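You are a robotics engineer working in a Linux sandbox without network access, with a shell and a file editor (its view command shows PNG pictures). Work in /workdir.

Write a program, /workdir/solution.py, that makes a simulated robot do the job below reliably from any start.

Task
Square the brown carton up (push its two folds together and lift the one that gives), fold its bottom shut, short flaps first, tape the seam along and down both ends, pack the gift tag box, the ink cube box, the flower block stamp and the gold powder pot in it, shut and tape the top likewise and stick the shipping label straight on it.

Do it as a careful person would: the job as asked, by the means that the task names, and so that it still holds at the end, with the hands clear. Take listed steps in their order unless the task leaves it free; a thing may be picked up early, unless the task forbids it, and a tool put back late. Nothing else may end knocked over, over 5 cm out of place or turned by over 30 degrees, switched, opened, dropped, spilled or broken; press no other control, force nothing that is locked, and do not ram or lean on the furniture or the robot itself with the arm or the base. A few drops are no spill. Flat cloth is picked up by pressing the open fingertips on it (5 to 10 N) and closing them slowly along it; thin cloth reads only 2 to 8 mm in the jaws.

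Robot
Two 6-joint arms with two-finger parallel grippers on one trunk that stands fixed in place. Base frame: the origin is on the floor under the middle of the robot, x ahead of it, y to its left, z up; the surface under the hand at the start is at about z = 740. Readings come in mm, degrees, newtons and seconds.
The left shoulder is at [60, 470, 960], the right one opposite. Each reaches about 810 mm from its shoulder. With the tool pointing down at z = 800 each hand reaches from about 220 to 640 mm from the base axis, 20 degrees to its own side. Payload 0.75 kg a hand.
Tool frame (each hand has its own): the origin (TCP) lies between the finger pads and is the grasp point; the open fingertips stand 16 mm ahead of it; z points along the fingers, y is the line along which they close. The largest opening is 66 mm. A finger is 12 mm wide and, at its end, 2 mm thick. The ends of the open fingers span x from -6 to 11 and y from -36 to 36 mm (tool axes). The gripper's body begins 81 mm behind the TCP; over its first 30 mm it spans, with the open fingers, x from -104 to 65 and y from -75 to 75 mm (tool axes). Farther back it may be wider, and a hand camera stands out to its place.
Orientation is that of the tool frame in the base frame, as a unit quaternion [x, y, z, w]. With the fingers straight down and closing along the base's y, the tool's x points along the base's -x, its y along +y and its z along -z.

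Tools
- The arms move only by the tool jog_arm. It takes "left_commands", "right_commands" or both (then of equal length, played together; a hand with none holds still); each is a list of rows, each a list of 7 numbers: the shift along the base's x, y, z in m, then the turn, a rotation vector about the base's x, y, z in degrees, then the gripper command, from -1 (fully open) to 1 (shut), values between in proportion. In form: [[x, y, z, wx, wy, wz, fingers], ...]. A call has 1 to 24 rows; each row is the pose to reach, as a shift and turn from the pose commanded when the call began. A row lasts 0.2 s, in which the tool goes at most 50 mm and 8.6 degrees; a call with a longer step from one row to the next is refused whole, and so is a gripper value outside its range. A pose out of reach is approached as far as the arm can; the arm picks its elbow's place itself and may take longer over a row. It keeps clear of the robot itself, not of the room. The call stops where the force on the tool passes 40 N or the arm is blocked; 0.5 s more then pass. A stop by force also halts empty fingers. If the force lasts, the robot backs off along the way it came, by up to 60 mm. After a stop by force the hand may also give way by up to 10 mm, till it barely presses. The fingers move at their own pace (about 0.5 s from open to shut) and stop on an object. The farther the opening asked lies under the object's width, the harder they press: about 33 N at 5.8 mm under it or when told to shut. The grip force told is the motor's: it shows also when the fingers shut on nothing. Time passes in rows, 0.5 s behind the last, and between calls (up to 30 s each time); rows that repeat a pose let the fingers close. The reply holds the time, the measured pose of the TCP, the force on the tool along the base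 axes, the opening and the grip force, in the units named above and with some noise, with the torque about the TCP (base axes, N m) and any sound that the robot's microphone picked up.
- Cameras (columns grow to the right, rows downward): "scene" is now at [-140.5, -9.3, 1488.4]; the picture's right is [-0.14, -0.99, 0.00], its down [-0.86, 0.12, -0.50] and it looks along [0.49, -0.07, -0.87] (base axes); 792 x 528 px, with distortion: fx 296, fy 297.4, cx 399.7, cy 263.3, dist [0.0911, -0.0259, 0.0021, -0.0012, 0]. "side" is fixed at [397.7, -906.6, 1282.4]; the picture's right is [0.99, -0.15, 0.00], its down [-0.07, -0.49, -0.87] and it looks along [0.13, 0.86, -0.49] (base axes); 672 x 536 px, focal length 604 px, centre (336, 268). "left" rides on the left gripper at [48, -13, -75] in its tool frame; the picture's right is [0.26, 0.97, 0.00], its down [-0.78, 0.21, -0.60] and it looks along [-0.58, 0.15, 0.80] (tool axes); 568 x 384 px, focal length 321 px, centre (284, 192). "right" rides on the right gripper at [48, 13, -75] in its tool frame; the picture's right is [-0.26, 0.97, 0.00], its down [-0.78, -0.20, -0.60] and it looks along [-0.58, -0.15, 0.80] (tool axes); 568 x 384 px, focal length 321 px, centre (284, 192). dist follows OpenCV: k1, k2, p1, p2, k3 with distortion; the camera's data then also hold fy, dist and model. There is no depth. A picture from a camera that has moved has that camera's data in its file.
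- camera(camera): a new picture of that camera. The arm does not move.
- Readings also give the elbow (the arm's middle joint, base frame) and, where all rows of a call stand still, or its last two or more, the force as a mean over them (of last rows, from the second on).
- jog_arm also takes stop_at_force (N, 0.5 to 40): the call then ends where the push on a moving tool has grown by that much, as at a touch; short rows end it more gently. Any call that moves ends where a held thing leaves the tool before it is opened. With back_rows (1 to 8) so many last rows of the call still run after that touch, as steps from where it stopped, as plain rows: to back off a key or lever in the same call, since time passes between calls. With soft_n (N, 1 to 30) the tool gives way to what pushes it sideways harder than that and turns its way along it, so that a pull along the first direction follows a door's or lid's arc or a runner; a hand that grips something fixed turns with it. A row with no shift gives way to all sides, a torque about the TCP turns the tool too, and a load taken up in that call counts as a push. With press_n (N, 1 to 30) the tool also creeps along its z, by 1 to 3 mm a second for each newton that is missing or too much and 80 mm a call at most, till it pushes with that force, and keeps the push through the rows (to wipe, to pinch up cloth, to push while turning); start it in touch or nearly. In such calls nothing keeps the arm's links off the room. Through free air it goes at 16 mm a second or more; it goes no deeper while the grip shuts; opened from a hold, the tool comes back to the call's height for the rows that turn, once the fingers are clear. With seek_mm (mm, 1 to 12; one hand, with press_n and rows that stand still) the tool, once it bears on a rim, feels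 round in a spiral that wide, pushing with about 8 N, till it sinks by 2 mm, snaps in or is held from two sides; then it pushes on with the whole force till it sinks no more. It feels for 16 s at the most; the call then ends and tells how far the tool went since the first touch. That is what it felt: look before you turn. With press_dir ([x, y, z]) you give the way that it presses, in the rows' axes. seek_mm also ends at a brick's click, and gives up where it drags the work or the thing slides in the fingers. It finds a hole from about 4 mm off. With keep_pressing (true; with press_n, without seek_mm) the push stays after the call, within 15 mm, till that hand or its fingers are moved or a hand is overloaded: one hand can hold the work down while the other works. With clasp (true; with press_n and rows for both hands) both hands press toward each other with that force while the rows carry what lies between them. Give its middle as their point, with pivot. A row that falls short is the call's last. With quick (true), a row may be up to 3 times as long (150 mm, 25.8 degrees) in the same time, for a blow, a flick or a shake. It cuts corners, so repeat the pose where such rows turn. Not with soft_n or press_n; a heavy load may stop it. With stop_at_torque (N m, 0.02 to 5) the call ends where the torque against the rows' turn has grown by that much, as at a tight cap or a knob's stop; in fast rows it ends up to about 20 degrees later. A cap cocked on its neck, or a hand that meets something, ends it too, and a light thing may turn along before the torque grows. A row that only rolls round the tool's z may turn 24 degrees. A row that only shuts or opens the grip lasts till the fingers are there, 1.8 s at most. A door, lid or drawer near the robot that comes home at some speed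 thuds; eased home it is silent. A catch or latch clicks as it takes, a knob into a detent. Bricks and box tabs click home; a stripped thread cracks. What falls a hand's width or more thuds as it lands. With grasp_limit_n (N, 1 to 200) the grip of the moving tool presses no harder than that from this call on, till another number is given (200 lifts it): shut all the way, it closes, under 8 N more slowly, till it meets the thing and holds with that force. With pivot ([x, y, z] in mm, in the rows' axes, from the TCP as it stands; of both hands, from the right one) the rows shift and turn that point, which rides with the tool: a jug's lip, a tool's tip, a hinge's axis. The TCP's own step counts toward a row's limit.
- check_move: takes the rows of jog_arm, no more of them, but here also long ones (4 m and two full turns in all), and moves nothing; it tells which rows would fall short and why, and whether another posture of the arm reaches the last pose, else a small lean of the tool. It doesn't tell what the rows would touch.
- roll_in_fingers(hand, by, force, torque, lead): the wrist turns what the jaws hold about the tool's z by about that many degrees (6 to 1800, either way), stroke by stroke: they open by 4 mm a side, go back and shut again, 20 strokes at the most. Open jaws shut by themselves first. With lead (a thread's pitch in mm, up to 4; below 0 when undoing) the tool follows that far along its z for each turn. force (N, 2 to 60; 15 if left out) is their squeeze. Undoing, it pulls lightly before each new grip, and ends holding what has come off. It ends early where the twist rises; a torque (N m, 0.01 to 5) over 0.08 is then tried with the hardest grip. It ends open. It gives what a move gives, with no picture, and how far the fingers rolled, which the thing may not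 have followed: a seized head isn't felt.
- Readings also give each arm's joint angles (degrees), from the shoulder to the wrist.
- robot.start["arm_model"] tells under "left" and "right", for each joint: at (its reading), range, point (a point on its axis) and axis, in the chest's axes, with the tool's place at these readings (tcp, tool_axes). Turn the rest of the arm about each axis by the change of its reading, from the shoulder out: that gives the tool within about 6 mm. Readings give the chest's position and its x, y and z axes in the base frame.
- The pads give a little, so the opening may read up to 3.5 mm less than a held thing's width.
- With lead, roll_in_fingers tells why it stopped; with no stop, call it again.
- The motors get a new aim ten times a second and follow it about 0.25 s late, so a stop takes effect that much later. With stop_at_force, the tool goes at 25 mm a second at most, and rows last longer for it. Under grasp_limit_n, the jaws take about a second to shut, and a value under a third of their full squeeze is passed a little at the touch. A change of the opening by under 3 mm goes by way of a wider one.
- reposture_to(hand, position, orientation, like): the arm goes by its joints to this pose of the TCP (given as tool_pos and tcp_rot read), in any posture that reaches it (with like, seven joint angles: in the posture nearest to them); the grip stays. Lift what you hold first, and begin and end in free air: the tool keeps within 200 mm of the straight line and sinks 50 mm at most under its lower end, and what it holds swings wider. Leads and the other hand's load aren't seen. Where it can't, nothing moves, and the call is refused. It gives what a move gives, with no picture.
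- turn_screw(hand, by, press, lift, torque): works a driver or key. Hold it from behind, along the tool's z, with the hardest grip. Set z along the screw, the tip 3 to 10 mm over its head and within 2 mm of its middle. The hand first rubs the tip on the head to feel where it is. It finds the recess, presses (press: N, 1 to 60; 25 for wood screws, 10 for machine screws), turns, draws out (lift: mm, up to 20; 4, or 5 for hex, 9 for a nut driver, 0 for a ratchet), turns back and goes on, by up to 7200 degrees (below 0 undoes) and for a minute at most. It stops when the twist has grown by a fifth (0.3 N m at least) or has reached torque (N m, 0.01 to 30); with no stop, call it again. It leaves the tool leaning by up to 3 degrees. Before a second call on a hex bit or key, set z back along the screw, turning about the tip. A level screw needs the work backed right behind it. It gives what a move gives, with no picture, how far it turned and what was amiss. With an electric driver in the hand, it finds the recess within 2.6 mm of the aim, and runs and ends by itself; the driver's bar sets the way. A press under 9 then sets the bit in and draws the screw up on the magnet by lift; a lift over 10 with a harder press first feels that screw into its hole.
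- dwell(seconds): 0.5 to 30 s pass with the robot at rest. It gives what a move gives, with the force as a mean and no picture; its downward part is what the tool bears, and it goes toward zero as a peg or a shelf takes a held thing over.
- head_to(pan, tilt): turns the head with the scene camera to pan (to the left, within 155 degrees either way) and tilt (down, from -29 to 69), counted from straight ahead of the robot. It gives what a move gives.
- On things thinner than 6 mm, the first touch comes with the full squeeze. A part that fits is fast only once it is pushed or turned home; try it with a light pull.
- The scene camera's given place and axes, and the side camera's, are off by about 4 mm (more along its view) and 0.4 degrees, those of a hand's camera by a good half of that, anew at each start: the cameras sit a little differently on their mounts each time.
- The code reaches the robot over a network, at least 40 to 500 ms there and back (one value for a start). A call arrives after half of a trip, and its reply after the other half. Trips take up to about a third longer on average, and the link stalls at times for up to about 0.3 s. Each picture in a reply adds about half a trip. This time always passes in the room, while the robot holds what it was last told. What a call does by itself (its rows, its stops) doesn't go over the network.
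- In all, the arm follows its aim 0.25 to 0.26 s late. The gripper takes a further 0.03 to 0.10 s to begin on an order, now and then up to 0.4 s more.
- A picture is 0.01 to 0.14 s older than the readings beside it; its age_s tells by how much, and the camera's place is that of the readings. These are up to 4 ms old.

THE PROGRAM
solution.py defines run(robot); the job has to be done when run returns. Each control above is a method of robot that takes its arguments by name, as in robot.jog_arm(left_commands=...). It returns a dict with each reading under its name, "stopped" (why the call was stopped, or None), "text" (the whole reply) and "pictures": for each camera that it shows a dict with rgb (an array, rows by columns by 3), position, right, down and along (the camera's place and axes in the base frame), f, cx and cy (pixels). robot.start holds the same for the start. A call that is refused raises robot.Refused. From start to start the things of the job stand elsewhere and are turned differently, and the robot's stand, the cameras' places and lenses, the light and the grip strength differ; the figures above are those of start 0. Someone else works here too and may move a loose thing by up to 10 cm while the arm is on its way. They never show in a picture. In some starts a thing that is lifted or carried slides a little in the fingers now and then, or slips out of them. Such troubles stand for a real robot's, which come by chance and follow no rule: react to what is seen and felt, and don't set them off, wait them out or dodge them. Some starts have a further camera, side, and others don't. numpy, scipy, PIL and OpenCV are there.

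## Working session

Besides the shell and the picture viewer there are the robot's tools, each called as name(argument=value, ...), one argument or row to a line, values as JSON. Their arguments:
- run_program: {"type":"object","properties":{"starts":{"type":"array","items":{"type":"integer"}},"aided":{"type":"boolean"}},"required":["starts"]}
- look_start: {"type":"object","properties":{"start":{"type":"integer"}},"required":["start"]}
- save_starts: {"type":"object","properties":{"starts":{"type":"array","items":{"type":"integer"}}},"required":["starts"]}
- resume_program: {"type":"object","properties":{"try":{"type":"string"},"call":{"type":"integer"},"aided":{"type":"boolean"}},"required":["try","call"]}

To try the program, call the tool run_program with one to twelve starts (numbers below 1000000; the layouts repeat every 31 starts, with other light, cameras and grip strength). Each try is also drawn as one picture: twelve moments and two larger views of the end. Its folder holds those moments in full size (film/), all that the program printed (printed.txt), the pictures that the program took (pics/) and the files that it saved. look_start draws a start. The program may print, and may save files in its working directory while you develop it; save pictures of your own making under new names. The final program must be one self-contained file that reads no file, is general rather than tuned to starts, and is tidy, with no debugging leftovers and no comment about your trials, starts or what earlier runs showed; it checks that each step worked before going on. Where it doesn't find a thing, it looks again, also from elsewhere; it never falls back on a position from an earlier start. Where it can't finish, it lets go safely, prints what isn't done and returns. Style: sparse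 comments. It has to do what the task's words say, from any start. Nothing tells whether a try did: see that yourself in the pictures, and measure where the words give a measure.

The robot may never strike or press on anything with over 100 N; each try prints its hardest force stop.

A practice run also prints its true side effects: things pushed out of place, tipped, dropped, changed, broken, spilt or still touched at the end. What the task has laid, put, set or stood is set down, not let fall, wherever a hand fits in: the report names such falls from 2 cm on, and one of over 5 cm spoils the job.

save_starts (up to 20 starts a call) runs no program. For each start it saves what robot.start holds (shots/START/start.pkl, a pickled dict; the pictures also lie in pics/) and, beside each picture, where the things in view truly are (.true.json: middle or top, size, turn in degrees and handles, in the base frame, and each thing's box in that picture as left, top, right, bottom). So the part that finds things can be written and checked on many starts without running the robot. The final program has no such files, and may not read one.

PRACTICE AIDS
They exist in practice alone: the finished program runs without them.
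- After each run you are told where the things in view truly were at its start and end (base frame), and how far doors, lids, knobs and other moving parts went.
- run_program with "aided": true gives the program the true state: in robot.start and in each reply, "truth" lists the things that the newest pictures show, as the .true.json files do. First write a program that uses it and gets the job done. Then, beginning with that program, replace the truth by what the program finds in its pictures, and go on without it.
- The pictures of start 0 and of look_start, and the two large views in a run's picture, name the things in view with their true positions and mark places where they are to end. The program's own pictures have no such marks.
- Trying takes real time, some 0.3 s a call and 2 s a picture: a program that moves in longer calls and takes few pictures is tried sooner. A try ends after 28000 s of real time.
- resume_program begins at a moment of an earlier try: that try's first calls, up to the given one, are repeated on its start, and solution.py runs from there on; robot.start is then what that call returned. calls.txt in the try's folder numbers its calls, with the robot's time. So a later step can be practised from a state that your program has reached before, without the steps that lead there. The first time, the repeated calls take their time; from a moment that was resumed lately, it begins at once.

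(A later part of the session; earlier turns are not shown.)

run_program(
  starts=[43,33,85,69,49,57,35,37,41,44,50,58],
  aided=true,
)

```text
start 43: the program ran to its end; ended at 1411 s after 606 calls; force stops 3, the hardest at 42 N; side effects: wc label is still touched; picture: runs/070_start43/film.png
truly, at the start (base frame, mm): gift tag box middle [504.0, 379.0, 763.0], turned -106.0 degrees; brown carton inside top [314.0, 142.0, 818.0], turned -103.0 degrees; ink cube box middle [436.0, 398.0, 761.0], turned -106.0 degrees; flower block stamp middle [575.0, 359.0, 761.0], turned -106.0 degrees; gold powder pot middle [644.0, 339.0, 768.0], turned -106.0 degrees; shipping label middle [361.0, -403.0, 815.0], turned -87.0 degrees; brown carton back wall middle [318.0, -13.0, 751.0], turned to 178.0 degrees (shut 90.0, open 0.0); brown carton back bottom flap middle [236.0, 7.0, 751.0], turned to 0.0 degrees (shut 90.0, open 0.0); brown carton right wall middle [311.0, -42.0, 744.0], turned to 2.0 degrees (shut 90.0, open 0.0); brown carton right bottom flap middle [233.0, -23.0, 744.0], turned to -0.0 degrees (shut 90.0, open 0.0); brown carton back top flap middle [399.0, -32.0, 751.0], turned to 0.0 degrees (shut 90.0, open 0.0); brown carton right top flap middle [389.0, -61.0, 744.0], turned to -0.0 degrees (shut 90.0, open 0.0); brown carton front bottom flap middle [271.0, 153.0, 742.0], turned to 0.0 degrees (shut 90.0, open 0.0); brown carton left wall middle [360.0, 162.0, 748.0], turned to 2.0 degrees (shut 90.0, open 0.0); brown carton left bottom flap middle [282.0, 181.0, 748.0], turned to 0.0 degrees (shut 90.0, open 0.0); brown carton front top flap middle [434.0, 114.0, 742.0], turned to 0.0 degrees (shut 90.0, open 0.0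)
truly, at the end (base frame, mm): brown carton middle [441.0, -19.0, 787.0], turned -79.0 degrees; gold powder pot middle [316.0, 1.0, 768.0], turned 95.0 degrees; shipping label middle [318.0, -550.0, 998.0], turned 0.0 degrees; label feeder middle [387.0, -402.0, 777.0], turned -87.0 degrees; order board middle [541.0, 371.0, 744.0], turned -105.0 degrees; purple napkin middle [621.0, -535.0, 766.0], its own corners [[522.0, -467.0, 747.0], [579.0, -554.0, 793.0], [692.0, -591.0, 769.0], [675.0, -467.0, 754.0]], 29% lying open; teal napkin middle [622.0, 554.0, 764.0], its own corners [[545.0, 623.0, 744.0], [537.0, 501.0, 769.0], [698.0, 498.0, 753.0], [710.0, 623.0, 773.0]], 31% lying open
truly, parts that move: brown carton back wall turns from 90 (shut) to 0 (open) degrees: 178 at the start, 45 to 178 on the way, 90.3 at the end; brown carton back bottom flap turns from 90 (shut) to 0 (open) degrees: 0 at the start, -2 to 90.3 on the way, 90 at the end; brown carton right wall turns from 90 (shut) to 0 (open) degrees: 2 at the start, 2 to 135 on the way, 89.7 at the end; brown carton right bottom flap turns from 90 (shut) to 0 (open) degrees: -0 at the start, -0.7 to 120.2 on the way, 89.7 at the end; brown carton back top flap turns from 90 (shut) to 0 (open) degrees: 0 at the start, -100 to 90.5 on the way, 90.3 at the end; brown carton right top flap turns from 90 (shut) to 0 (open) degrees: -0 at the start, -103.6 to 119.7 on the way, 90 at the end; brown carton front bottom flap turns from 90 (shut) to 0 (open) degrees: 0 at the start, -0.1 to 90.3 on the way, 90 at the end; brown carton left wall turns from 90 (shut) to 0 (open) degrees: 2 at the start, 2 to 91.7 on the way, 89.7 at the end

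start 33: the program ran to its end; ended at 942 s after 441 calls; force stops 0; side effects: none; picture: runs/070_start33/film.png
truly, at the start (base frame, mm): brown carton middle [491.0, 62.0, 742.0], turned -102.0 degrees; gift tag box middle [548.0, 411.0, 763.0], turned -167.0 degrees; brown carton inside top [453.0, 70.0, 818.0], turned -102.0 degrees; ink cube box middle [532.0, 479.0, 761.0], turned -167.0 degrees; flower block stamp middle [565.0, 339.0, 761.0], turned -167.0 degrees; gold powder pot middle [582.0, 269.0, 768.0], turned -167.0 degrees; shipping label middle [565.0, -439.0, 815.0], turned -99.0 degrees; brown carton back bottom flap middle [379.0, -68.0, 751.0], turned to 0.0 degrees (shut 90.0, open 0.0); brown carton right bottom flap middle [377.0, -99.0, 744.0], turned to -0.0 degrees (shut 90.0, open 0.0); order board middle [557.0, 374.0, 744.0], turned -167.0 degrees; brown carton front bottom flap middle [409.0, 78.0, 742.0], turned to 0.0 degrees (shut 90.0, open 0.0); brown carton back wall middle [461.0, -85.0, 751.0], turned to 178.0 degrees (shut 90.0, open 0.0); brown carton left bottom flap middle [419.0, 107.0, 748.0], turned to 0.0 degrees (shut 90.0, open 0.0); brown carton right wall middle [455.0, -115.0, 744.0], turned to 2.0 degrees (shut 90.0, open 0.0); brown carton left wall middle [497.0, 91.0, 748.0], turned to 2.0 degrees (shut 90.0, open 0.0); brown carton back top flap middle [543.0, -102.0, 751.0], turned to 0.0 degrees (shut 90.0, open 0.0)
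truly, at the end (base frame, mm): brown carton middle [525.0, -7.0, 787.0], turned -110.0 degrees; gift tag box middle [492.0, 70.0, 762.0], turned 69.0 degrees; brown carton inside top [453.0, 20.0, 748.0], turned -110.0 degrees; ink cube box middle [419.0, -17.0, 760.0], turned 71.0 degrees; flower block stamp middle [479.0, -33.0, 761.0], turned 160.0 degrees; gold powder pot middle [417.0, 279.0, 760.0], turned -180.0 degrees; shipping label middle [565.0, -439.0, 815.0], turned -99.0 degrees; label feeder middle [591.0, -443.0, 777.0], turned -99.0 degrees; order board middle [557.0, 374.0, 744.0], turned -167.0 degrees
truly, parts that move: brown carton back bottom flap turns from 90 (shut) to 0 (open) degrees: 0 at the start, -2.3 to 90.3 on the way, 90 at the end; brown carton right bottom flap turns from 90 (shut) to 0 (open) degrees: -0 at the start, -0.4 to 120.1 on the way, 89.7 at the end; brown carton front bottom flap turns from 90 (shut) to 0 (open) degrees: 0 at the start, -0.1 to 90.3 on the way, 90 at the end; brown carton back wall turns from 90 (shut) to 0 (open) degrees: 178 at the start, 45 to 178 on the way, 90.4 at the end; brown carton left bottom flap turns from 90 (shut) to 0 (open) degrees: 0 at the start, -0.5 to 122.9 on the way, 89.7 at the end; brown carton right wall turns from 90 (shut) to 0 (open) degrees: 2 at the start, 2 to 135 on the way, 89.6 at the end; brown carton left wall turns from 90 (shut) to 0 (open) degrees: 2 at the start, 2 to 92.1 on the way, 89.6 at the end; brown carton back top flap turns from 90 (shut) to 0 (open) degrees: 0 at the start, -100.6 to 2.5 on the way, -51.3 at the end

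start 85: the program ran to its end; ended at 1306 s after 591 calls; force stops 1, the hardest at 40 N; side effects: none; picture: runs/070_start85/film.png
truly, at the start (base frame, mm): brown carton middle [427.0, 197.0, 742.0], turned -90.0 degrees; gift tag box middle [411.0, 442.0, 763.0], turned -101.0 degrees; brown carton inside top [388.0, 197.0, 818.0], turned -90.0 degrees; ink cube box middle [342.0, 454.0, 761.0], turned -101.0 degrees; flower block stamp middle [484.0, 428.0, 761.0], turned -101.0 degrees; gold powder pot middle [555.0, 415.0, 768.0], turned -101.0 degrees; shipping label middle [363.0, -341.0, 815.0], turned -83.0 degrees; brown carton back bottom flap middle [343.0, 47.0, 751.0], turned to 0.0 degrees (shut 90.0, open 0.0); brown carton right bottom flap middle [347.0, 17.0, 744.0], turned to -0.0 degrees (shut 90.0, open 0.0); brown carton back wall middle [427.0, 47.0, 751.0], turned to 178.0 degrees (shut 90.0, open 0.0); brown carton right wall middle [427.0, 17.0, 744.0], turned to 2.0 degrees (shut 90.0, open 0.0); brown carton front bottom flap middle [344.0, 197.0, 742.0], turned to 0.1 degrees (shut 90.0, open 0.0); brown carton left bottom flap middle [348.0, 227.0, 748.0], turned to 0.0 degrees (shut 90.0, open 0.0); brown carton back top flap middle [511.0, 47.0, 751.0], turned to 0.0 degrees (shut 90.0, open 0.0); teal tape gun middle [416.0, -173.0, 769.0], turned 4.0 degrees; brown carton left wall middle [427.0, 227.0, 748.0], turned to 2.0 degrees (shut 90.0, open 0.0)
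truly, at the end (base frame, mm): shipping label middle [363.0, -341.0, 815.0], turned -83.0 degrees; label feeder middle [389.0, -338.0, 777.0], turned -83.0 degrees; order board middle [449.0, 435.0, 744.0], turned -101.0 degrees; purple napkin middle [620.0, -485.0, 766.0], its own corners [[522.0, -417.0, 747.0], [578.0, -504.0, 793.0], [692.0, -542.0, 769.0], [675.0, -417.0, 754.0]], 29% lying open; teal napkin middle [622.0, 604.0, 764.0], its own corners [[545.0, 673.0, 744.0], [537.0, 550.0, 769.0], [699.0, 547.0, 753.0], [710.0, 673.0, 773.0]], 31% lying open
truly, parts that move: brown carton back bottom flap turns from 90 (shut) to 0 (open) degrees: 0 at the start, -2.5 to 90.3 on the way, 90 at the end; brown carton right bottom flap turns from 90 (shut) to 0 (open) degrees: -0 at the start, -0.1 to 121.1 on the way, 89.7 at the end; brown carton back wall turns from 90 (shut) to 0 (open) degrees: 178 at the start, 45 to 178 on the way, 90.7 at the end; brown carton right wall turns from 90 (shut) to 0 (open) degrees: 2 at the start, 2 to 135 on the way, 89.3 at the end; brown carton front bottom flap turns from 90 (shut) to 0 (open) degrees: 0.1 at the start, -1.5 to 90.3 on the way, 90 at the end; brown carton left bottom flap turns from 90 (shut) to 0 (open) degrees: 0 at the start, -0.4 to 119.4 on the way, 89.7 at the end; brown carton back top flap turns from 90 (shut) to 0 (open) degrees: 0 at the start, -102.8 to 90.3 on the way, 90.1 at the end; brown carton left wall turns from 90 (shut) to 0 (open) degrees: 2 at the start, 2 to 135 on the way, 89.3 at the end

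start 69: the program ran to its end; ended at 1186 s after 485 calls; force stops 0; side effects: none; picture: runs/070_start69/film.png
truly, at the start (base frame, mm): brown carton middle [496.0, 80.0, 742.0], turned -108.0 degrees; gift tag box middle [589.0, 339.0, 763.0], turned -96.0 degrees; brown carton inside top [459.0, 93.0, 818.0], turned -108.0 degrees; ink cube box middle [520.0, 346.0, 761.0], turned -96.0 degrees; flower block stamp middle [663.0, 332.0, 761.0], turned -96.0 degrees; gold powder pot middle [734.0, 324.0, 768.0], turned -96.0 degrees; shipping label middle [491.0, -455.0, 815.0], turned -89.0 degrees; brown carton back bottom flap middle [369.0, -36.0, 751.0], turned to 0.0 degrees (shut 90.0, open 0.0); brown carton right bottom flap middle [364.0, -65.0, 744.0], turned to -0.0 degrees (shut 90.0, open 0.0); brown carton back wall middle [449.0, -62.0, 751.0], turned to 178.0 degrees (shut 90.0, open 0.0); brown carton right wall middle [439.0, -91.0, 744.0], turned to 2.0 degrees (shut 90.0, open 0.0); brown carton front bottom flap middle [417.0, 107.0, 742.0], turned to 0.0 degrees (shut 90.0, open 0.0); brown carton left bottom flap middle [430.0, 134.0, 748.0], turned to 0.0 degrees (shut 90.0, open 0.0); brown carton back top flap middle [529.0, -89.0, 751.0], turned to 0.0 degrees (shut 90.0, open 0.0); order board middle [627.0, 335.0, 744.0], turned -96.0 degrees; brown carton left wall middle [506.0, 109.0, 748.0], turned to 2.0 degrees (shut 90.0, open 0.0)
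truly, at the end (base frame, mm): brown carton middle [499.0, 32.0, 787.0], turned -70.0 degrees; gift tag box middle [423.0, 65.0, 762.0], turned -68.0 degrees; brown carton inside top [427.0, 6.0, 748.0], turned -70.0 degrees; ink cube box middle [422.0, -49.0, 760.0], turned -69.0 degrees; flower block stamp middle [482.0, -21.0, 761.0], turned 17.0 degrees; gold powder pot middle [366.0, 30.0, 768.0], turned 93.0 degrees; shipping label middle [396.0, -2.0, 835.0], turned 20.0 degrees; label feeder middle [517.0, -455.0, 777.0], turned -89.0 degrees; teal tape gun middle [472.0, -272.0, 769.0], turned 4.0 degrees
truly, parts that move: brown carton back bottom flap turns from 90 (shut) to 0 (open) degrees: 0 at the start, -4.6 to 90.3 on the way, 90 at the end; brown carton right bottom flap turns from 90 (shut) to 0 (open) degrees: -0 at the start, -0.3 to 120.5 on the way, 89.7 at the end; brown carton back wall turns from 90 (shut) to 0 (open) degrees: 178 at the start, 45 to 178 on the way, 90.6 at the end; brown carton right wall turns from 90 (shut) to 0 (open) degrees: 2 at the start, 2 to 135 on the way, 89.4 at the end; brown carton front bottom flap turns from 90 (shut) to 0 (open) degrees: 0 at the start, -2 to 90.3 on the way, 90 at the end; brown carton left bottom flap turns from 90 (shut) to 0 (open) degrees: 0 at the start, -0.3 to 122.9 on the way, 89.7 at the end; brown carton back top flap turns from 90 (shut) to 0 (open) degrees: 0 at the start, -100.3 to 90.3 on the way, 90.3 at the end; brown carton left wall turns from 90 (shut) to 0 (open) degrees: 2 at the start, 2 to 135 on the way, 89.4 at the end

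start 49: the program ran to its end; ended at 1108 s after 492 calls; force stops 0; side effects: none; picture: runs/070_start49/film.png
truly, at the start (base frame, mm): brown carton middle [476.0, 61.0, 742.0], turned -84.0 degrees; gift tag box middle [508.0, 312.0, 763.0], turned 17.0 degrees; brown carton inside top [436.0, 56.0, 818.0], turned -84.0 degrees; ink cube box middle [529.0, 245.0, 761.0], turned 17.0 degrees; flower block stamp middle [486.0, 383.0, 761.0], turned 17.0 degrees; gold powder pot middle [465.0, 451.0, 768.0], turned 17.0 degrees; shipping label middle [455.0, -444.0, 815.0], turned -80.0 degrees; brown carton back bottom flap middle [408.0, -97.0, 751.0], turned to 0.0 degrees (shut 90.0, open 0.0); brown carton front bottom flap middle [392.0, 52.0, 742.0], turned to 0.0 degrees (shut 90.0, open 0.0); brown carton left bottom flap middle [393.0, 82.0, 748.0], turned to 0.0 degrees (shut 90.0, open 0.0); brown carton right bottom flap middle [415.0, -127.0, 744.0], turned to -0.0 degrees (shut 90.0, open 0.0); brown carton back wall middle [492.0, -88.0, 751.0], turned to 178.0 degrees (shut 90.0, open 0.0); brown carton left wall middle [473.0, 91.0, 748.0], turned to 2.0 degrees (shut 90.0, open 0.0); order board middle [497.0, 348.0, 744.0], turned 17.0 degrees; brown carton back top flap middle [575.0, -80.0, 751.0], turned to 0.0 degrees (shut 90.0, open 0.0); brown carton front top flap middle [559.0, 69.0, 742.0], turned to 0.0 degrees (shut 90.0, open 0.0)
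truly, at the end (base frame, mm): brown carton middle [502.0, 34.0, 787.0], turned -70.0 degrees; gift tag box middle [426.0, 69.0, 762.0], turned -70.0 degrees; brown carton inside top [430.0, 8.0, 748.0], turned -70.0 degrees; ink cube box middle [424.0, -40.0, 760.0], turned -69.0 degrees; flower block stamp middle [482.0, -16.0, 761.0], turned 20.0 degrees; gold powder pot middle [373.0, 34.0, 768.0], turned -132.0 degrees; shipping label middle [395.0, -3.0, 835.0], turned 23.0 degrees; label feeder middle [481.0, -439.0, 777.0], turned -80.0 degrees; order board middle [497.0, 359.0, 744.0], turned 16.0 degrees; teal tape gun middle [489.0, -283.0, 769.0], turned 4.0 degrees
truly, parts that move: brown carton back bottom flap turns from 90 (shut) to 0 (open) degrees: 0 at the start, -2.3 to 90.3 on the way, 90 at the end; brown carton front bottom flap turns from 90 (shut) to 0 (open) degrees: 0 at the start, -1.5 to 90.3 on the way, 90 at the end; brown carton left bottom flap turns from 90 (shut) to 0 (open) degrees: 0 at the start, -0.2 to 118 on the way, 89.7 at the end; brown carton right bottom flap turns from 90 (shut) to 0 (open) degrees: -0 at the start, -0.1 to 119.1 on the way, 89.7 at the end; brown carton back wall turns from 90 (shut) to 0 (open) degrees: 178 at the start, 45 to 178 on the way, 90.5 at the end; brown carton left wall turns from 90 (shut) to 0 (open) degrees: 2 at the start, 2 to 135 on the way, 89.5 at the end; brown carton back top flap turns from 90 (shut) to 0 (open) degrees: 0 at the start, -100.8 to 90.3 on the way, 90.3 at the end; brown carton front top flap turns from 90 (shut) to 0 (open) degrees: 0 at the start, -94.2 to 90.3 on the way, 90.2 at the end

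start 57: the program ran to its end; ended at 1145 s after 512 calls; force stops 0; side effects: none; picture: runs/070_start57/film.png
truly, at the start (base frame, mm): gift tag box middle [361.0, 436.0, 763.0], turned -160.0 degrees; brown carton inside top [301.0, 10.0, 818.0], turned -16.0 degrees; ink cube box middle [337.0, 502.0, 761.0], turned -160.0 degrees; flower block stamp middle [387.0, 367.0, 761.0], turned -160.0 degrees; gold powder pot middle [412.0, 299.0, 768.0], turned -160.0 degrees; shipping label middle [404.0, -452.0, 815.0], turned -111.0 degrees; brown carton front bottom flap middle [289.0, -32.0, 742.0], turned to 0.0 degrees (shut 90.0, open 0.0); brown carton back bottom flap middle [433.0, -73.0, 751.0], turned to 0.0 degrees (shut 90.0, open 0.0); brown carton left bottom flap middle [261.0, -20.0, 748.0], turned to 0.0 degrees (shut 90.0, open 0.0); brown carton back wall middle [456.0, 7.0, 751.0], turned to 178.0 degrees (shut 90.0, open 0.0); brown carton left wall middle [283.0, 57.0, 748.0], turned to 2.0 degrees (shut 90.0, open 0.0); brown carton right bottom flap middle [463.0, -78.0, 744.0], turned to -0.0 degrees (shut 90.0, open 0.0); brown carton front top flap middle [335.0, 129.0, 742.0], turned to 0.0 degrees (shut 90.0, open 0.0); brown carton back top flap middle [479.0, 88.0, 751.0], turned to 0.0 degrees (shut 90.0, open 0.0); brown carton left top flap middle [305.0, 133.0, 748.0], turned to 0.0 degrees (shut 90.0, open 0.0); order board middle [375.0, 401.0, 744.0], turned -160.0 degrees
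truly, at the end (base frame, mm): brown carton middle [504.0, 35.0, 787.0], turned -70.0 degrees; gift tag box middle [432.0, 67.0, 762.0], turned 110.0 degrees; brown carton inside top [432.0, 9.0, 748.0], turned -70.0 degrees; ink cube box middle [429.0, -42.0, 760.0], turned 109.0 degrees; flower block stamp middle [488.0, -16.0, 761.0], turned 20.0 degrees; gold powder pot middle [378.0, 37.0, 768.0], turned 61.0 degrees; shipping label middle [405.0, 1.0, 835.0], turned 22.0 degrees; label feeder middle [429.0, -461.0, 777.0], turned -111.0 degrees; order board middle [374.0, 401.0, 744.0], turned -160.0 degrees; teal tape gun middle [442.0, -277.0, 769.0], turned -5.0 degrees; teal napkin middle [622.0, 504.0, 764.0], its own corners [[545.0, 573.0, 744.0], [537.0, 450.0, 769.0], [699.0, 447.0, 753.0], [710.0, 573.0, 773.0]], 31% lying open; purple napkin middle [620.0, -585.0, 766.0], its own corners [[522.0, -517.0, 747.0], [578.0, -604.0, 793.0], [692.0, -642.0, 769.0], [675.0, -517.0, 754.0]], 29% lying open
truly, parts that move: brown carton front bottom flap turns from 90 (shut) to 0 (open) degrees: 0 at the start, -0.1 to 90.3 on the way, 90 at the end; brown carton back bottom flap turns from 90 (shut) to 0 (open) degrees: 0 at the start, -1.8 to 90.3 on the way, 90 at the end; brown carton left bottom flap turns from 90 (shut) to 0 (open) degrees: 0 at the start, -0.3 to 122 on the way, 89.7 at the end; brown carton back wall turns from 90 (shut) to 0 (open) degrees: 178 at the start, 45 to 178 on the way, 90.4 at the end; brown carton left wall turns from 90 (shut) to 0 (open) degrees: 2 at the start, 2 to 135 on the way, 89.6 at the end; brown carton right bottom flap turns from 90 (shut) to 0 (open) degrees: -0 at the start, -0.2 to 122.1 on the way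, 89.7 at the end; brown carton front top flap turns from 90 (shut) to 0 (open) degrees: 0 at the start, -92.3 to 90.3 on the way, 90.2 at the end; brown carton back top flap turns from 90 (shut) to 0 (open) degrees: 0 at the start, -103.7 to 90.3 on the way, 90.2 at the end

start 35: the program ran to its end; ended at 590 s after 274 calls; force stops 0; side effects: none; picture: runs/070_start35/film.png
truly, at the start (base frame, mm): brown carton middle [505.0, 79.0, 742.0], turned -104.0 degrees; gift tag box middle [409.0, 336.0, 763.0], turned 4.0 degrees; brown carton inside top [466.0, 88.0, 818.0], turned -104.0 degrees; ink cube box middle [414.0, 266.0, 761.0], turned 4.0 degrees; flower block stamp middle [403.0, 410.0, 761.0], turned 4.0 degrees; gold powder pot middle [398.0, 482.0, 768.0], turned 4.0 degrees; shipping label middle [464.0, -445.0, 815.0], turned -90.0 degrees; order board middle [406.0, 374.0, 744.0], turned 4.0 degrees; label feeder middle [490.0, -445.0, 777.0], turned -90.0 degrees; teal napkin middle [672.0, 504.0, 764.0], its own corners [[595.0, 573.0, 744.0], [587.0, 451.0, 769.0], [748.0, 448.0, 753.0], [760.0, 573.0, 773.0]], 31% lying open; purple napkin middle [671.0, -585.0, 766.0], its own corners [[572.0, -517.0, 747.0], [629.0, -604.0, 793.0], [742.0, -641.0, 769.0], [725.0, -517.0, 754.0]], 29% lying open; brown carton left bottom flap middle [434.0, 127.0, 748.0], turned to 0.0 degrees (shut 90.0, open 0.0); brown carton left wall middle [512.0, 108.0, 748.0], turned to 2.0 degrees (shut 90.0, open 0.0); brown carton front bottom flap middle [424.0, 99.0, 742.0], turned to 0.0 degrees (shut 90.0, open 0.0); teal tape gun middle [450.0, -289.0, 769.0], turned 0.0 degrees; brown carton left top flap middle [590.0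, 89.0, 748.0], turned to 0.0 degrees (shut 90.0, open 0.0)
truly, at the end (base frame, mm): brown carton middle [585.0, 57.0, 861.0], turned 7.0 degrees; gift tag box middle [409.0, 337.0, 763.0], turned 4.0 degrees; brown carton inside top [575.0, 133.0, 901.0], turned 7.0 degrees; ink cube box middle [414.0, 267.0, 761.0], turned 4.0 degrees; flower block stamp middle [403.0, 411.0, 761.0], turned 4.0 degrees; gold powder pot middle [397.0, 482.0, 768.0], turned 4.0 degrees; shipping label middle [464.0, -445.0, 815.0], turned -90.0 degrees; label feeder middle [490.0, -445.0, 777.0], turned -90.0 degrees; order board middle [406.0, 375.0, 744.0], turned 4.0 degrees; teal tape gun middle [460.0, -287.0, 769.0], turned 1.0 degrees; brown carton back bottom flap middle [575.0, 190.0, 940.0], turned to 31.2 degrees (shut 90.0, open 0.0); brown carton back wall middle [573.0, 210.0, 861.0], turned to 92.6 degrees (shut 90.0, open 0.0)
truly, parts that move: brown carton left bottom flap turns from 90 (shut) to 0 (open) degrees: 0 at the start, 0 to 123.2 on the way, 80.6 at the end; brown carton left wall turns from 90 (shut) to 0 (open) degrees: 2 at the start, 2 to 92 on the way, 87.4 at the end; brown carton front bottom flap turns from 90 (shut) to 0 (open) degrees: 0 at the start, -12.7 to 0.8 on the way, -1.3 at the end; brown carton left top flap turns from 90 (shut) to 0 (open) degrees: 0 at the start, 0 to 0.1 on the way, 0.1 at the end; brown carton back bottom flap turns from 90 (shut) to 0 (open) degrees: 0 at the start, -4.4 to 90.3 on the way, 31.2 at the end; brown carton right bottom flap turns from 90 (shut) to 0 (open) degrees: -0 at the start, -0.7 to 119.1 on the way, 89.1 at the end; brown carton back wall turns from 90 (shut) to 0 (open) degrees: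 178 at the start, 45 to 178 on the way, 92.6 at the end; brown carton front top flap turns from 90 (shut) to 0 (open) degrees: 0 at the start, -0.8 to 1.8 on the way, 1.5 at the end

start 37: the program ran to its end; ended at 1222 s after 509 calls; force stops 0; side effects: none; picture: runs/070_start37/film.png
truly, at the start (base frame, mm): brown carton middle [440.0, 225.0, 742.0], turned -90.0 degrees; gift tag box middle [366.0, 570.0, 763.0], turned -178.0 degrees; brown carton inside top [400.0, 225.0, 818.0], turned -90.0 degrees; ink cube box middle [364.0, 640.0, 761.0], turned -178.0 degrees; flower block stamp middle [369.0, 496.0, 761.0], turned -178.0 degrees; gold powder pot middle [372.0, 424.0, 768.0], turned -178.0 degrees; shipping label middle [464.0, -295.0, 815.0], turned -90.0 degrees; brown carton back bottom flap middle [356.0, 75.0, 751.0], turned to 0.0 degrees (shut 90.0, open 0.0); brown carton right bottom flap middle [360.0, 45.0, 744.0], turned to -0.0 degrees (shut 90.0, open 0.0); brown carton back wall middle [440.0, 75.0, 751.0], turned to 178.0 degrees (shut 90.0, open 0.0); brown carton right wall middle [440.0, 45.0, 744.0], turned to 2.0 degrees (shut 90.0, open 0.0); brown carton left bottom flap middle [360.0, 255.0, 748.0], turned to 0.0 degrees (shut 90.0, open 0.0); brown carton front bottom flap middle [356.0, 225.0, 742.0], turned to 0.0 degrees (shut 90.0, open 0.0); brown carton left wall middle [440.0, 255.0, 748.0], turned to 2.0 degrees (shut 90.0, open 0.0); order board middle [368.0, 532.0, 744.0], turned -178.0 degrees; teal tape gun middle [450.0, -140.0, 769.0], turned 0.0 degrees
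truly, at the end (base frame, mm): brown carton middle [472.0, 63.0, 787.0], turned -80.0 degrees; gift tag box middle [405.0, 109.0, 762.0], turned 101.0 degrees; brown carton inside top [397.0, 50.0, 748.0], turned -80.0 degrees; ink cube box middle [385.0, -1.0, 760.0], turned 100.0 degrees; flower block stamp middle [444.0, 17.0, 761.0], turned -169.0 degrees; gold powder pot middle [344.0, 86.0, 768.0], turned 2.0 degrees; shipping label middle [364.0, 48.0, 835.0], turned 11.0 degrees; order board middle [367.0, 532.0, 744.0], turned -178.0 degrees; label feeder middle [490.0, -295.0, 777.0], turned -90.0 degrees
truly, parts that move: brown carton back bottom flap turns from 90 (shut) to 0 (open) degrees: 0 at the start, -4.6 to 90.3 on the way, 90 at the end; brown carton right bottom flap turns from 90 (shut) to 0 (open) degrees: -0 at the start, -1.3 to 119.8 on the way, 89.7 at the end; brown carton back wall turns from 90 (shut) to 0 (open) degrees: 178 at the start, 45 to 178 on the way, 90.5 at the end; brown carton right wall turns from 90 (shut) to 0 (open) degrees: 2 at the start, 2 to 135 on the way, 89.5 at the end; brown carton left bottom flap turns from 90 (shut) to 0 (open) degrees: 0 at the start, 0 to 120 on the way, 89.7 at the end; brown carton front bottom flap turns from 90 (shut) to 0 (open) degrees: 0 at the start, -2.1 to 90.3 on the way, 90 at the end; brown carton left wall turns from 90 (shut) to 0 (open) degrees: 2 at the start, 2 to 135 on the way, 89.5 at the end; brown carton left top flap turns from 90 (shut) to 0 (open) degrees: 0 at the start, -106 to 117.8 on the way, 89.9 at the end

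start 41: the program ran to its end; ended at 1251 s after 492 calls; force stops 0; side effects: none; picture: runs/070_start41/film.png
truly, at the start (base frame, mm): gift tag box middle [451.0, 381.0, 763.0], turned 76.0 degrees; brown carton inside top [332.0, 86.0, 818.0], turned -85.0 degrees; ink cube box middle [519.0, 364.0, 761.0], turned 76.0 degrees; flower block stamp middle [379.0, 398.0, 761.0], turned 76.0 degrees; gold powder pot middle [310.0, 416.0, 768.0], turned 76.0 degrees; shipping label middle [363.0, -406.0, 815.0], turned -99.0 degrees; brown carton back bottom flap middle [302.0, -68.0, 751.0], turned to 0.0 degrees (shut 90.0, open 0.0); brown carton front bottom flap middle [288.0, 81.0, 742.0], turned to 0.0 degrees (shut 90.0, open 0.0); brown carton back wall middle [385.0, -60.0, 751.0], turned to 178.0 degrees (shut 90.0, open 0.0); brown carton left bottom flap middle [289.0, 112.0, 748.0], turned to 0.0 degrees (shut 90.0, open 0.0); brown carton right wall middle [388.0, -90.0, 744.0], turned to 2.0 degrees (shut 90.0, open 0.0); brown carton left wall middle [368.0, 119.0, 748.0], turned to 2.0 degrees (shut 90.0, open 0.0); brown carton back top flap middle [469.0, -52.0, 751.0], turned to 0.0 degrees (shut 90.0, open 0.0); brown carton front top flap middle [454.0, 97.0, 742.0], turned to 0.0 degrees (shut 90.0, open 0.0); brown carton left top flap middle [448.0, 127.0, 748.0], turned to 0.0 degrees (shut 90.0, open 0.0); teal tape gun middle [419.0, -214.0, 769.0], turned -10.0 degrees
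truly, at the end (base frame, mm): gift tag box middle [424.0, 69.0, 762.0], turned -69.0 degrees; brown carton inside top [427.0, 8.0, 748.0], turned -70.0 degrees; ink cube box middle [422.0, -43.0, 760.0], turned -70.0 degrees; flower block stamp middle [482.0, -17.0, 761.0], turned -160.0 degrees; gold powder pot middle [370.0, 35.0, 768.0], turned -65.0 degrees; shipping label middle [402.0, 2.0, 835.0], turned 19.0 degrees; label feeder middle [388.0, -410.0, 777.0], turned -99.0 degrees; order board middle [414.0, 390.0, 744.0], turned 76.0 degrees; purple napkin middle [620.0, -535.0, 766.0], its own corners [[522.0, -467.0, 747.0], [578.0, -554.0, 793.0], [692.0, -592.0, 769.0], [675.0, -467.0, 754.0]], 29% lying open; teal napkin middle [622.0, 554.0, 764.0], its own corners [[545.0, 623.0, 744.0], [537.0, 500.0, 769.0], [699.0, 497.0, 753.0], [710.0, 623.0, 773.0]], 31% lying open; teal tape gun middle [434.0, -217.0, 769.0], turned -8.0 degrees
truly, parts that move: brown carton back bottom flap turns from 90 (shut) to 0 (open) degrees: 0 at the start, -2.1 to 90.3 on the way, 90 at the end; brown carton front bottom flap turns from 90 (shut) to 0 (open) degrees: 0 at the start, -0.2 to 90.3 on the way, 90 at the end; brown carton back wall turns from 90 (shut) to 0 (open) degrees: 178 at the start, 45 to 178 on the way, 90.5 at the end; brown carton left bottom flap turns from 90 (shut) to 0 (open) degrees: 0 at the start, 0 to 117.9 on the way, 89.7 at the end; brown carton right wall turns from 90 (shut) to 0 (open) degrees: 2 at the start, 2 to 135 on the way, 89.5 at the end; brown carton left wall turns from 90 (shut) to 0 (open) degrees: 2 at the start, 2 to 135 on the way, 89.5 at the end; brown carton back top flap turns from 90 (shut) to 0 (open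) degrees: 0 at the start, -100.4 to 90.3 on the way, 90.3 at the end; brown carton front top flap turns from 90 (shut) to 0 (open) degrees: 0 at the start, -94.6 to 90.3 on the way, 90.2 at the end

start 44: the program ran to its end; ended at 1234 s after 493 calls; force stops 0; side effects: none; picture: runs/070_start44/film.png
truly, at the start (base frame, mm): brown carton middle [451.0, 120.0, 742.0], turned -88.0 degrees; gift tag box middle [428.0, 372.0, 763.0], turned -111.0 degrees; brown carton inside top [412.0, 118.0, 818.0], turned -88.0 degrees; ink cube box middle [362.0, 397.0, 761.0], turned -111.0 degrees; flower block stamp middle [497.0, 345.0, 761.0], turned -111.0 degrees; gold powder pot middle [564.0, 319.0, 768.0], turned -111.0 degrees; shipping label middle [443.0, -380.0, 815.0], turned -95.0 degrees; brown carton back bottom flap middle [373.0, -33.0, 751.0], turned to 0.0 degrees (shut 90.0, open 0.0); brown carton right bottom flap middle [378.0, -63.0, 744.0], turned to -0.0 degrees (shut 90.0, open 0.0); brown carton front bottom flap middle [368.0, 117.0, 742.0], turned to 0.0 degrees (shut 90.0, open 0.0); brown carton back wall middle [457.0, -30.0, 751.0], turned to 178.0 degrees (shut 90.0, open 0.0); brown carton left bottom flap middle [370.0, 147.0, 748.0], turned to 0.0 degrees (shut 90.0, open 0.0); brown carton right wall middle [458.0, -60.0, 744.0], turned to 2.0 degrees (shut 90.0, open 0.0); order board middle [463.0, 358.0, 744.0], turned -111.0 degrees; brown carton left wall middle [450.0, 150.0, 748.0], turned to 2.0 degrees (shut 90.0, open 0.0); brown carton left top flap middle [530.0, 153.0, 748.0], turned to 0.0 degrees (shut 90.0, open 0.0)
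truly, at the end (base frame, mm): brown carton middle [485.0, 25.0, 787.0], turned -80.0 degrees; gift tag box middle [418.0, 70.0, 762.0], turned 101.0 degrees; brown carton inside top [410.0, 12.0, 748.0], turned -80.0 degrees; ink cube box middle [397.0, -42.0, 760.0], turned 101.0 degrees; flower block stamp middle [458.0, -23.0, 761.0], turned -171.0 degrees; gold powder pot middle [356.0, 46.0, 768.0], turned 97.0 degrees; shipping label middle [379.0, 9.0, 835.0], turned 11.0 degrees; label feeder middle [469.0, -382.0, 777.0], turned -95.0 degrees; order board middle [463.0, 361.0, 744.0], turned -110.0 degrees; teal tape gun middle [432.0, -232.0, 769.0], turned -3.0 degrees
truly, parts that move: brown carton back bottom flap turns from 90 (shut) to 0 (open) degrees: 0 at the start, -2.2 to 90.3 on the way, 90 at the end; brown carton right bottom flap turns from 90 (shut) to 0 (open) degrees: -0 at the start, -0.2 to 117.4 on the way, 89.7 at the end; brown carton front bottom flap turns from 90 (shut) to 0 (open) degrees: 0 at the start, -0.5 to 90.4 on the way, 90 at the end; brown carton back wall turns from 90 (shut) to 0 (open) degrees: 178 at the start, 45 to 178 on the way, 90.5 at the end; brown carton left bottom flap turns from 90 (shut) to 0 (open) degrees: 0 at the start, -0.4 to 121.6 on the way, 89.7 at the end; brown carton right wall turns from 90 (shut) to 0 (open) degrees: 2 at the start, 2 to 135 on the way, 89.5 at the end; brown carton left wall turns from 90 (shut) to 0 (open) degrees: 2 at the start, 2 to 135 on the way, 89.5 at the end; brown carton left top flap turns from 90 (shut) to 0 (open) degrees: 0 at the start, -103.2 to 114.9 on the way, 89.9 at the end

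start 50: the program ran to its end; ended at 1124 s after 495 calls; force stops 0; side effects: none; picture: runs/070_start50/film.png
truly, at the start (base frame, mm): gift tag box middle [390.0, 509.0, 763.0], turned -105.0 degrees; brown carton inside top [459.0, 229.0, 818.0], turned -100.0 degrees; ink cube box middle [322.0, 527.0, 761.0], turned -105.0 degrees; flower block stamp middle [462.0, 490.0, 761.0], turned -105.0 degrees; gold powder pot middle [531.0, 472.0, 768.0], turned -105.0 degrees; shipping label middle [459.0, -313.0, 815.0], turned -62.0 degrees; brown carton right bottom flap middle [387.0, 59.0, 744.0], turned to -0.0 degrees (shut 90.0, open 0.0); brown carton back bottom flap middle [388.0, 89.0, 751.0], turned to 0.0 degrees (shut 90.0, open 0.0); brown carton right wall middle [465.0, 44.0, 744.0], turned to 2.0 degrees (shut 90.0, open 0.0); brown carton back wall middle [471.0, 74.0, 751.0], turned to 178.0 degrees (shut 90.0, open 0.0); teal tape gun middle [440.0, -131.0, 769.0], turned -2.0 degrees; brown carton left bottom flap middle [424.0, 266.0, 748.0], turned to 0.0 degrees (shut 90.0, open 0.0); brown carton front bottom flap middle [415.0, 237.0, 742.0], turned to 0.0 degrees (shut 90.0, open 0.0); brown carton back top flap middle [553.0, 59.0, 751.0], turned to 0.0 degrees (shut 90.0, open 0.0); brown carton left wall middle [503.0, 251.0, 748.0], turned to 2.0 degrees (shut 90.0, open 0.0); order board middle [427.0, 499.0, 744.0], turned -105.0 degrees
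truly, at the end (base frame, mm): gift tag box middle [435.0, 110.0, 762.0], turned 101.0 degrees; brown carton inside top [428.0, 49.0, 748.0], turned -79.0 degrees; ink cube box middle [416.0, -3.0, 760.0], turned 100.0 degrees; flower block stamp middle [478.0, 16.0, 761.0], turned -170.0 degrees; gold powder pot middle [379.0, 85.0, 768.0], turned 88.0 degrees; shipping label middle [396.0, 41.0, 835.0], turned 11.0 degrees; order board middle [427.0, 499.0, 744.0], turned -105.0 degrees; label feeder middle [482.0, -301.0, 777.0], turned -62.0 degrees
truly, parts that move: brown carton right bottom flap turns from 90 (shut) to 0 (open) degrees: -0 at the start, -0.6 to 118.7 on the way, 89.7 at the end; brown carton back bottom flap turns from 90 (shut) to 0 (open) degrees: 0 at the start, -2.4 to 90.3 on the way, 90 at the end; brown carton right wall turns from 90 (shut) to 0 (open) degrees: 2 at the start, 2 to 135 on the way, 89.6 at the end; brown carton back wall turns from 90 (shut) to 0 (open) degrees: 178 at the start, 45 to 178 on the way, 90.4 at the end; brown carton left bottom flap turns from 90 (shut) to 0 (open) degrees: 0 at the start, 0 to 120.7 on the way, 89.7 at the end; brown carton front bottom flap turns from 90 (shut) to 0 (open) degrees: 0 at the start, -0.1 to 90.3 on the way, 90 at the end; brown carton back top flap turns from 90 (shut) to 0 (open) degrees: 0 at the start, -94.4 to 90.3 on the way, 90.2 at the end; brown carton left wall turns from 90 (shut) to 0 (open) degrees: 2 at the start, 2 to 135 on the way, 89.6 at the end

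start 58: the program ran to its end; ended at 1117 s after 461 calls; force stops 0; side effects: none; picture: runs/070_start58/film.png
truly, at the start (base frame, mm): brown carton middle [447.0, 225.0, 742.0], turned -81.0 degrees; gift tag box middle [568.0, 454.0, 763.0], turned 93.0 degrees; brown carton inside top [408.0, 219.0, 818.0], turned -81.0 degrees; ink cube box middle [638.0, 458.0, 761.0], turned 93.0 degrees; flower block stamp middle [494.0, 450.0, 761.0], turned 93.0 degrees; gold powder pot middle [422.0, 447.0, 768.0], turned 93.0 degrees; shipping label middle [454.0, -289.0, 815.0], turned -106.0 degrees; order board middle [530.0, 452.0, 744.0], turned 93.0 degrees; brown carton left wall middle [443.0, 255.0, 748.0], turned to 2.0 degrees (shut 90.0, open 0.0); brown carton left bottom flap middle [364.0, 242.0, 748.0], turned to 0.0 degrees (shut 90.0, open 0.0); brown carton left top flap middle [522.0, 267.0, 748.0], turned to 0.0 degrees (shut 90.0, open 0.0); brown carton front bottom flap middle [365.0, 212.0, 742.0], turned to 0.0 degrees (shut 90.0, open 0.0); brown carton back bottom flap middle [388.0, 64.0, 751.0], turned to 0.0 degrees (shut 90.0, open 0.0); brown carton right bottom flap middle [396.0, 35.0, 744.0], turned to -0.0 degrees (shut 90.0, open 0.0); brown carton front top flap middle [530.0, 238.0, 742.0], turned to 0.0 degrees (shut 90.0, open 0.0); brown carton back wall middle [470.0, 77.0, 751.0], turned to 178.0 degrees (shut 90.0, open 0.0)
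truly, at the end (base frame, mm): brown carton middle [496.0, -7.0, 787.0], turned -143.0 degrees; gift tag box middle [504.0, 71.0, 762.0], turned 37.0 degrees; gold powder pot middle [458.0, 121.0, 768.0], turned -135.0 degrees; shipping label middle [454.0, -289.0, 815.0], turned -106.0 degrees; order board middle [530.0, 452.0, 744.0], turned 93.0 degrees; label feeder middle [479.0, -296.0, 777.0], turned -106.0 degrees
truly, parts that move: brown carton left wall turns from 90 (shut) to 0 (open) degrees: 2 at the start, 2 to 135 on the way, 89.4 at the end; brown carton left bottom flap turns from 90 (shut) to 0 (open) degrees: 0 at the start, 0 to 124.3 on the way, 89.7 at the end; brown carton left top flap turns from 90 (shut) to 0 (open) degrees: 0 at the start, -104.8 to 116.9 on the way, 68.6 at the end; brown carton front bottom flap turns from 90 (shut) to 0 (open) degrees: 0 at the start, -1.8 to 90.3 on the way, 90 at the end; brown carton back bottom flap turns from 90 (shut) to 0 (open) degrees: 0 at the start, -1.6 to 90.3 on the way, 90 at the end; brown carton right bottom flap turns from 90 (shut) to 0 (open) degrees: -0 at the start, -0 to 116.5 on the way, 89.7 at the end; brown carton front top flap turns from 90 (shut) to 0 (open) degrees: 0 at the start, -95.2 to 2.2 on the way, -44.6 at the end; brown carton back wall turns from 90 (shut) to 0 (open) degrees: 178 at the start, 45 to 178 on the way, 90.6 at the end
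```

```bash
cd /workdir; for d in runs/070*; do echo "== $d rep: $(awk '$1>45 && /reposture/{print $1}' $d/calls.txt | xargs)"; grep "FAILED\|GAVE\|CRASH\|REFUSED\|DONE 14\|joint\|reach" $d/log.txt | cut -c1-250; done
```

```text
== runs/070_start33 rep: 
[237 596s] FAILED pack the goods a move was stopped: stopped in row 6 (left hand): the held thing left the tool; the commanded pose is now the measured one ['pack_goods:2355', 'take_good:2299', 'go:392', 'move:358', 'play:389'] le[0.1 0.  0.3] F[2 0 
[333 772s] FAILED pack the goods there is no room to grip the gold powder pot ['pack_goods:2355', 'take_good:2289', 'close_in:1484', 'plan:2285', 'choose:2689', 'choose:970', 'require:26'] le[ 1.9 -0.9  2.8] F[ 0  0 -6] re[-3.6  0.1  2.1] F[ 0  0 -1]
[361 816s] FAILED pack the goods there is no room to grip the gold powder pot ['pack_goods:2355', 'take_good:2289', 'close_in:1484', 'plan:2285', 'choose:2689', 'choose:970', 'require:26'] le[ 2.7 -0.2  1.4] F[ 0  1 -6] re[ 0.3  1.3 -0.7] F[ 3 -1  1]
[410 891s]   text: left hand out of reach, approached as far as the arm can: row 10 (row 10: the arm is stretched; short by 21.0 mm and 4.0 degrees)
[412 893s]   text: left hand out of reach, approached as far as the arm can: row 3 (row 3: joint 3 at its end (1 is at the shoulder); short by 4.0 mm and 0.0 degrees)
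[415 897s] FAILED pack the goods the gold powder pot did not reach the carton's floor ['pack_goods:2356', 'stow:2327', 'require:26'] le[ 78.7 105.7 487.4] F[12 -7 11] re[-4.4 -0.3  1.4] F[ 2 -1  0]
[417 897s] GAVE UP pack the goods
== runs/070_start35 rep: 207
[124 290s]   text: left hand out of reach, approached as far as the arm can: row 22 (row 22: the arm can't take that pose from this posture; short by 17.0 mm and 5.0 degrees)
[194 429s] FAILED tape the bottom the tape did not take ['tape_seam:2083', 'lay_tape:2046'] le[ -1.8  32.  -29.3] F[-2  1 14] re[ 0.9 -1.  -1.5] F[-11  -5 -10]
[206 463s]   text: left hand out of reach, approached as far as the arm can: row 18 (row 18: the arm can't take that pose from this posture; short by 24.0 mm and 7.0 degrees)
[228 500s] FAILED tape the bottom the right arm does not reach [ 640. -151. 1104.] ['tape_seam:2083', 'lay_tape:2039', 'roll:2034', 'move:356', 'solve:274', 'require:26'] le[-4.2 -1.5 -6.9] F[ 1 -8 25] re[ 3.  -0.1 -2.1] F[ 4  1 -3]
[238 517s] FAILED recover the carton is not as it should be ['recover:2495', 'track:2659', 'track:1524', 'require:26'] le[ -2.2  10.  -56.8] F[7 0 0] re[-0.5 -1.1  3.9] F[-2 -1 -4]
[246 532s] FAILED recover the carton is not as it should be ['recover:2495', 'track:2659', 'track:1524', 'require:26'] le[-3.3 -1.3  1.5] F[8 1 3] re[ 0.3 -0.2 -0.7] F[-3 -1 -6]
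[248 532s] GAVE UP tape the bottom
== runs/070_start37 rep: 
[509 1221s] DONE 14 stick it on real 1899
== runs/070_start41 rep: 
[492 1250s] DONE 14 stick it on real 1937
== runs/070_start43 rep: 495
[404 991s] FAILED tape the top a move was stopped: stopped in row 9 (right hand): the held thing left the tool; the commanded pose is now the measured one ['tape_seam:2080', 'go:392', 'move:358', 'play:389'] le[0.9 0.1 0.8] F[-1  2  4] re[-0.5 -0.2 -
[466 1139s]   text: right hand out of reach, approached as far as the arm can: row 11 (row 11: joint 4 at its end (1 is at the shoulder); short by 7.0 mm and 3.0 degrees)
[467 1141s]   text: right hand out of reach, approached as far as the arm can: row 5 (row 5: joint 4 at its end (1 is at the shoulder); short by 39.0 mm and 5.0 degrees)
[475 1159s]   text: right hand out of reach, approached as far as the arm can: row 5 (row 5: joint 5 at its end (1 is at the shoulder); short by 9.0 mm and 4.0 degrees)
[475 1159s] REFUSED reposture_to it found no way there; nothing moved
[475 1159s] FAILED put the gun back it found no way there; nothing moved ['return_gun:2118', 'put_down:1503', 'travel:922', 'swing:419', '_gcall:2698', '_dcall:2556', 'call:319', 'call:67', '_answer:53'] le[-0.5 -0.4  1.1] F[ 1 -1 -4] re[-159.5  284.
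[483 1182s]   text: right hand out of reach, approached as far as the arm can: row 23 (row 23: the arm can't take that pose from this posture; short by 18.0 mm and 5.0 degrees)
[485 1183s]   text: right hand out of reach, approached as far as the arm can: row 1 (row 1: the arm can't take that pose from this posture; short by 29.0 mm and 5.0 degrees)
[532 1288s] FAILED stick it on a move was stopped: stopped in row 3 (left hand): the force on the tool passed its limit at 42 N (the readings are from after the stop); the commanded pose is now the measured one ['stick_label:2436', 'press_label:2420'
[546 1316s] FAILED stick it on a move was stopped: stopped in row 3 (left hand): the force on the tool passed its limit at 40 N (the readings are from after the stop); the commanded pose is now the measured one ['stick_label:2436', 'press_label:2420'
[560 1340s] FAILED stick it on a move was stopped: stopped in row 3 (left hand): the force on the tool passed its limit at 40 N (the readings are from after the stop); the commanded pose is now the measured one ['stick_label:2436', 'press_label:2420'
[585 1380s] FAILED stick it on the label does not lie straight on the carton ['stick_label:2449', 'require:26'] le[ 0.   1.6 -4.7] F[8 1 3] re[-1.2  0.7 -0.5] F[2 0 0]
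[587 1380s] GAVE UP stick it on
== runs/070_start44 rep: 
[493 1232s] DONE 14 stick it on real 1988
== runs/070_start49 rep: 
[492 1108s] DONE 14 stick it on real 1839
== runs/070_start50 rep: 
[495 1123s] DONE 14 stick it on real 1770
== runs/070_start57 rep: 
[512 1145s] DONE 14 stick it on real 1953
== runs/070_start58 rep: 376
[360 879s] FAILED fold the top a move was stopped: stopped in row 24 (left hand): the arm was blocked; the commanded pose is now the measured one ['fold_flaps:1918', 'fold_long_flaps:1893', 'go:392', 'move:358', 'play:389'] le[0.5 0.5 0.3] F[ 4  1 -2
[367 894s]   text: left hand out of reach, approached as far as the arm can: row 21 (row 21: the arm can't take that pose from this posture; short by 16.0 mm and 5.0 degrees)
[368 895s]   text: left hand out of reach, approached as far as the arm can: row 1 (row 1: the arm can't take that pose from this posture; short by 25.0 mm and 5.0 degrees)
[374 922s]   text: left hand out of reach, approached as far as the arm can: row 9 (row 9: joint 2 at its end (1 is at the shoulder); short by 13.0 mm and 3.0 degrees)
[375 923s]   text: left hand out of reach, approached as far as the arm can: row 1 (row 1: joint 2 at its end (1 is at the shoulder); short by 25.0 mm and 6.0 degrees)
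[420 1033s] FAILED fold the top a move was stopped: stopped in row 20 (left hand): the arm was blocked; the commanded pose is now the measured one ['fold_flaps:1918', 'fold_long_flaps:1893', 'go:392', 'move:358', 'play:389'] le[0.1 0.3 0.1] F[ 8 -2  
[432 1055s] FAILED fold the top there is no room to fold the flaps ['fold_flaps:1916', 'make_room_to_fold:1836', 'choose:2689', 'choose:970', 'require:26'] le[-2.   2.5 -3.9] F[4 0 1] re[-1.  -0.1 -3.5] F[ 2  1 -5]
[441 1082s] FAILED fold the top there is no room to fold the flaps ['fold_flaps:1916', 'make_room_to_fold:1836', 'choose:2689', 'choose:970', 'require:26'] le[-3.5 -3.1  2.4] F[6 1 2] re[ 0.5 -0.9  0.6] F[ 8 -1  4]
[443 1082s] GAVE UP fold the top
== runs/070_start69 rep: 
[485 1185s] DONE 14 stick it on real 1804
== runs/070_start85 rep: 468 522 568
[449 1046s]   text: right hand out of reach, approached as far as the arm can: row 6 (row 6: the arm would meet the robot's body; short by 16.0 mm and 5.0 degrees)
[450 1047s]   text: right hand out of reach, approached as far as the arm can: row 1 (row 1: the arm would meet the robot's body; short by 13.0 mm and 4.0 degrees)
[451 1048s]   text: right hand out of reach, approached as far as the arm can: row 1 (row 1: the arm would meet the robot's body; short by 5.0 mm and 1.0 degrees)
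[470 1088s] FAILED peel the label off the label stayed on its feeder ['peel_label:2414'] le[ 0.1  1.9 -4.1] F[-1  0  1] re[2.  0.9 0.3] F[-4 -7  1]
[489 1120s] FAILED peel the label off a move was stopped: stopped in row 2 (right hand): the force on the tool passed its limit at 40 N (the readings are from after the stop); the commanded pose is now the measured one ['peel_label:2405', 'settle:409
[507 1152s]   text: right hand out of reach, approached as far as the arm can: row 8 (row 8: the arm would meet the robot's body; short by 20.0 mm and 0.0 degrees)
[508 1152s]   text: right hand out of reach, approached as far as the arm can: row 1 (row 1: the arm would meet the robot's body; short by 11.0 mm and 0.0 degrees)
[509 1153s]   text: right hand out of reach, approached as far as the arm can: row 1 (row 1: the arm would meet the robot's body; short by 6.0 mm and 1.0 degrees)
[519 1172s]   text: right hand out of reach, approached as far as the arm can: row 4 (row 4: the arm can't take that pose from this posture; short by 17.0 mm and 5.0 degrees)
[520 1173s]   text: right hand out of reach, approached as far as the arm can: row 2 (row 2: the arm can't take that pose from this posture; short by 8.0 mm and 6.0 degrees)
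[521 1174s]   text: right hand out of reach, approached as far as the arm can: row 1 (row 1: the arm can't take that pose from this posture; short by 8.0 mm and 8.0 degrees)
[523 1177s] FAILED peel the label off the label stayed on its feeder ['peel_label:2414'] le[-1.4 -0.5  1.6] F[ 1  1 -1] re[-0.4  1.   0.2] F[-4 -5  3]
[531 1189s]   text: right hand out of reach, approached as far as the arm can: row 7 (row 7: the arm can't take that pose from this posture; short by 13.0 mm and 4.0 degrees)
[567 1266s]   text: right hand out of reach, approached as far as the arm can: row 8 (row 8: the arm can't take that pose from this posture; short by 27.0 mm and 8.0 degrees)
[570 1272s] FAILED peel the label off the label stayed on its feeder ['peel_label:2414'] le[-5.5 -0.6  1.2] F[0 0 0] re[ 1.  -0.3 -0.3] F[-3 -6  2]
[572 1272s] GAVE UP peel the label off
```

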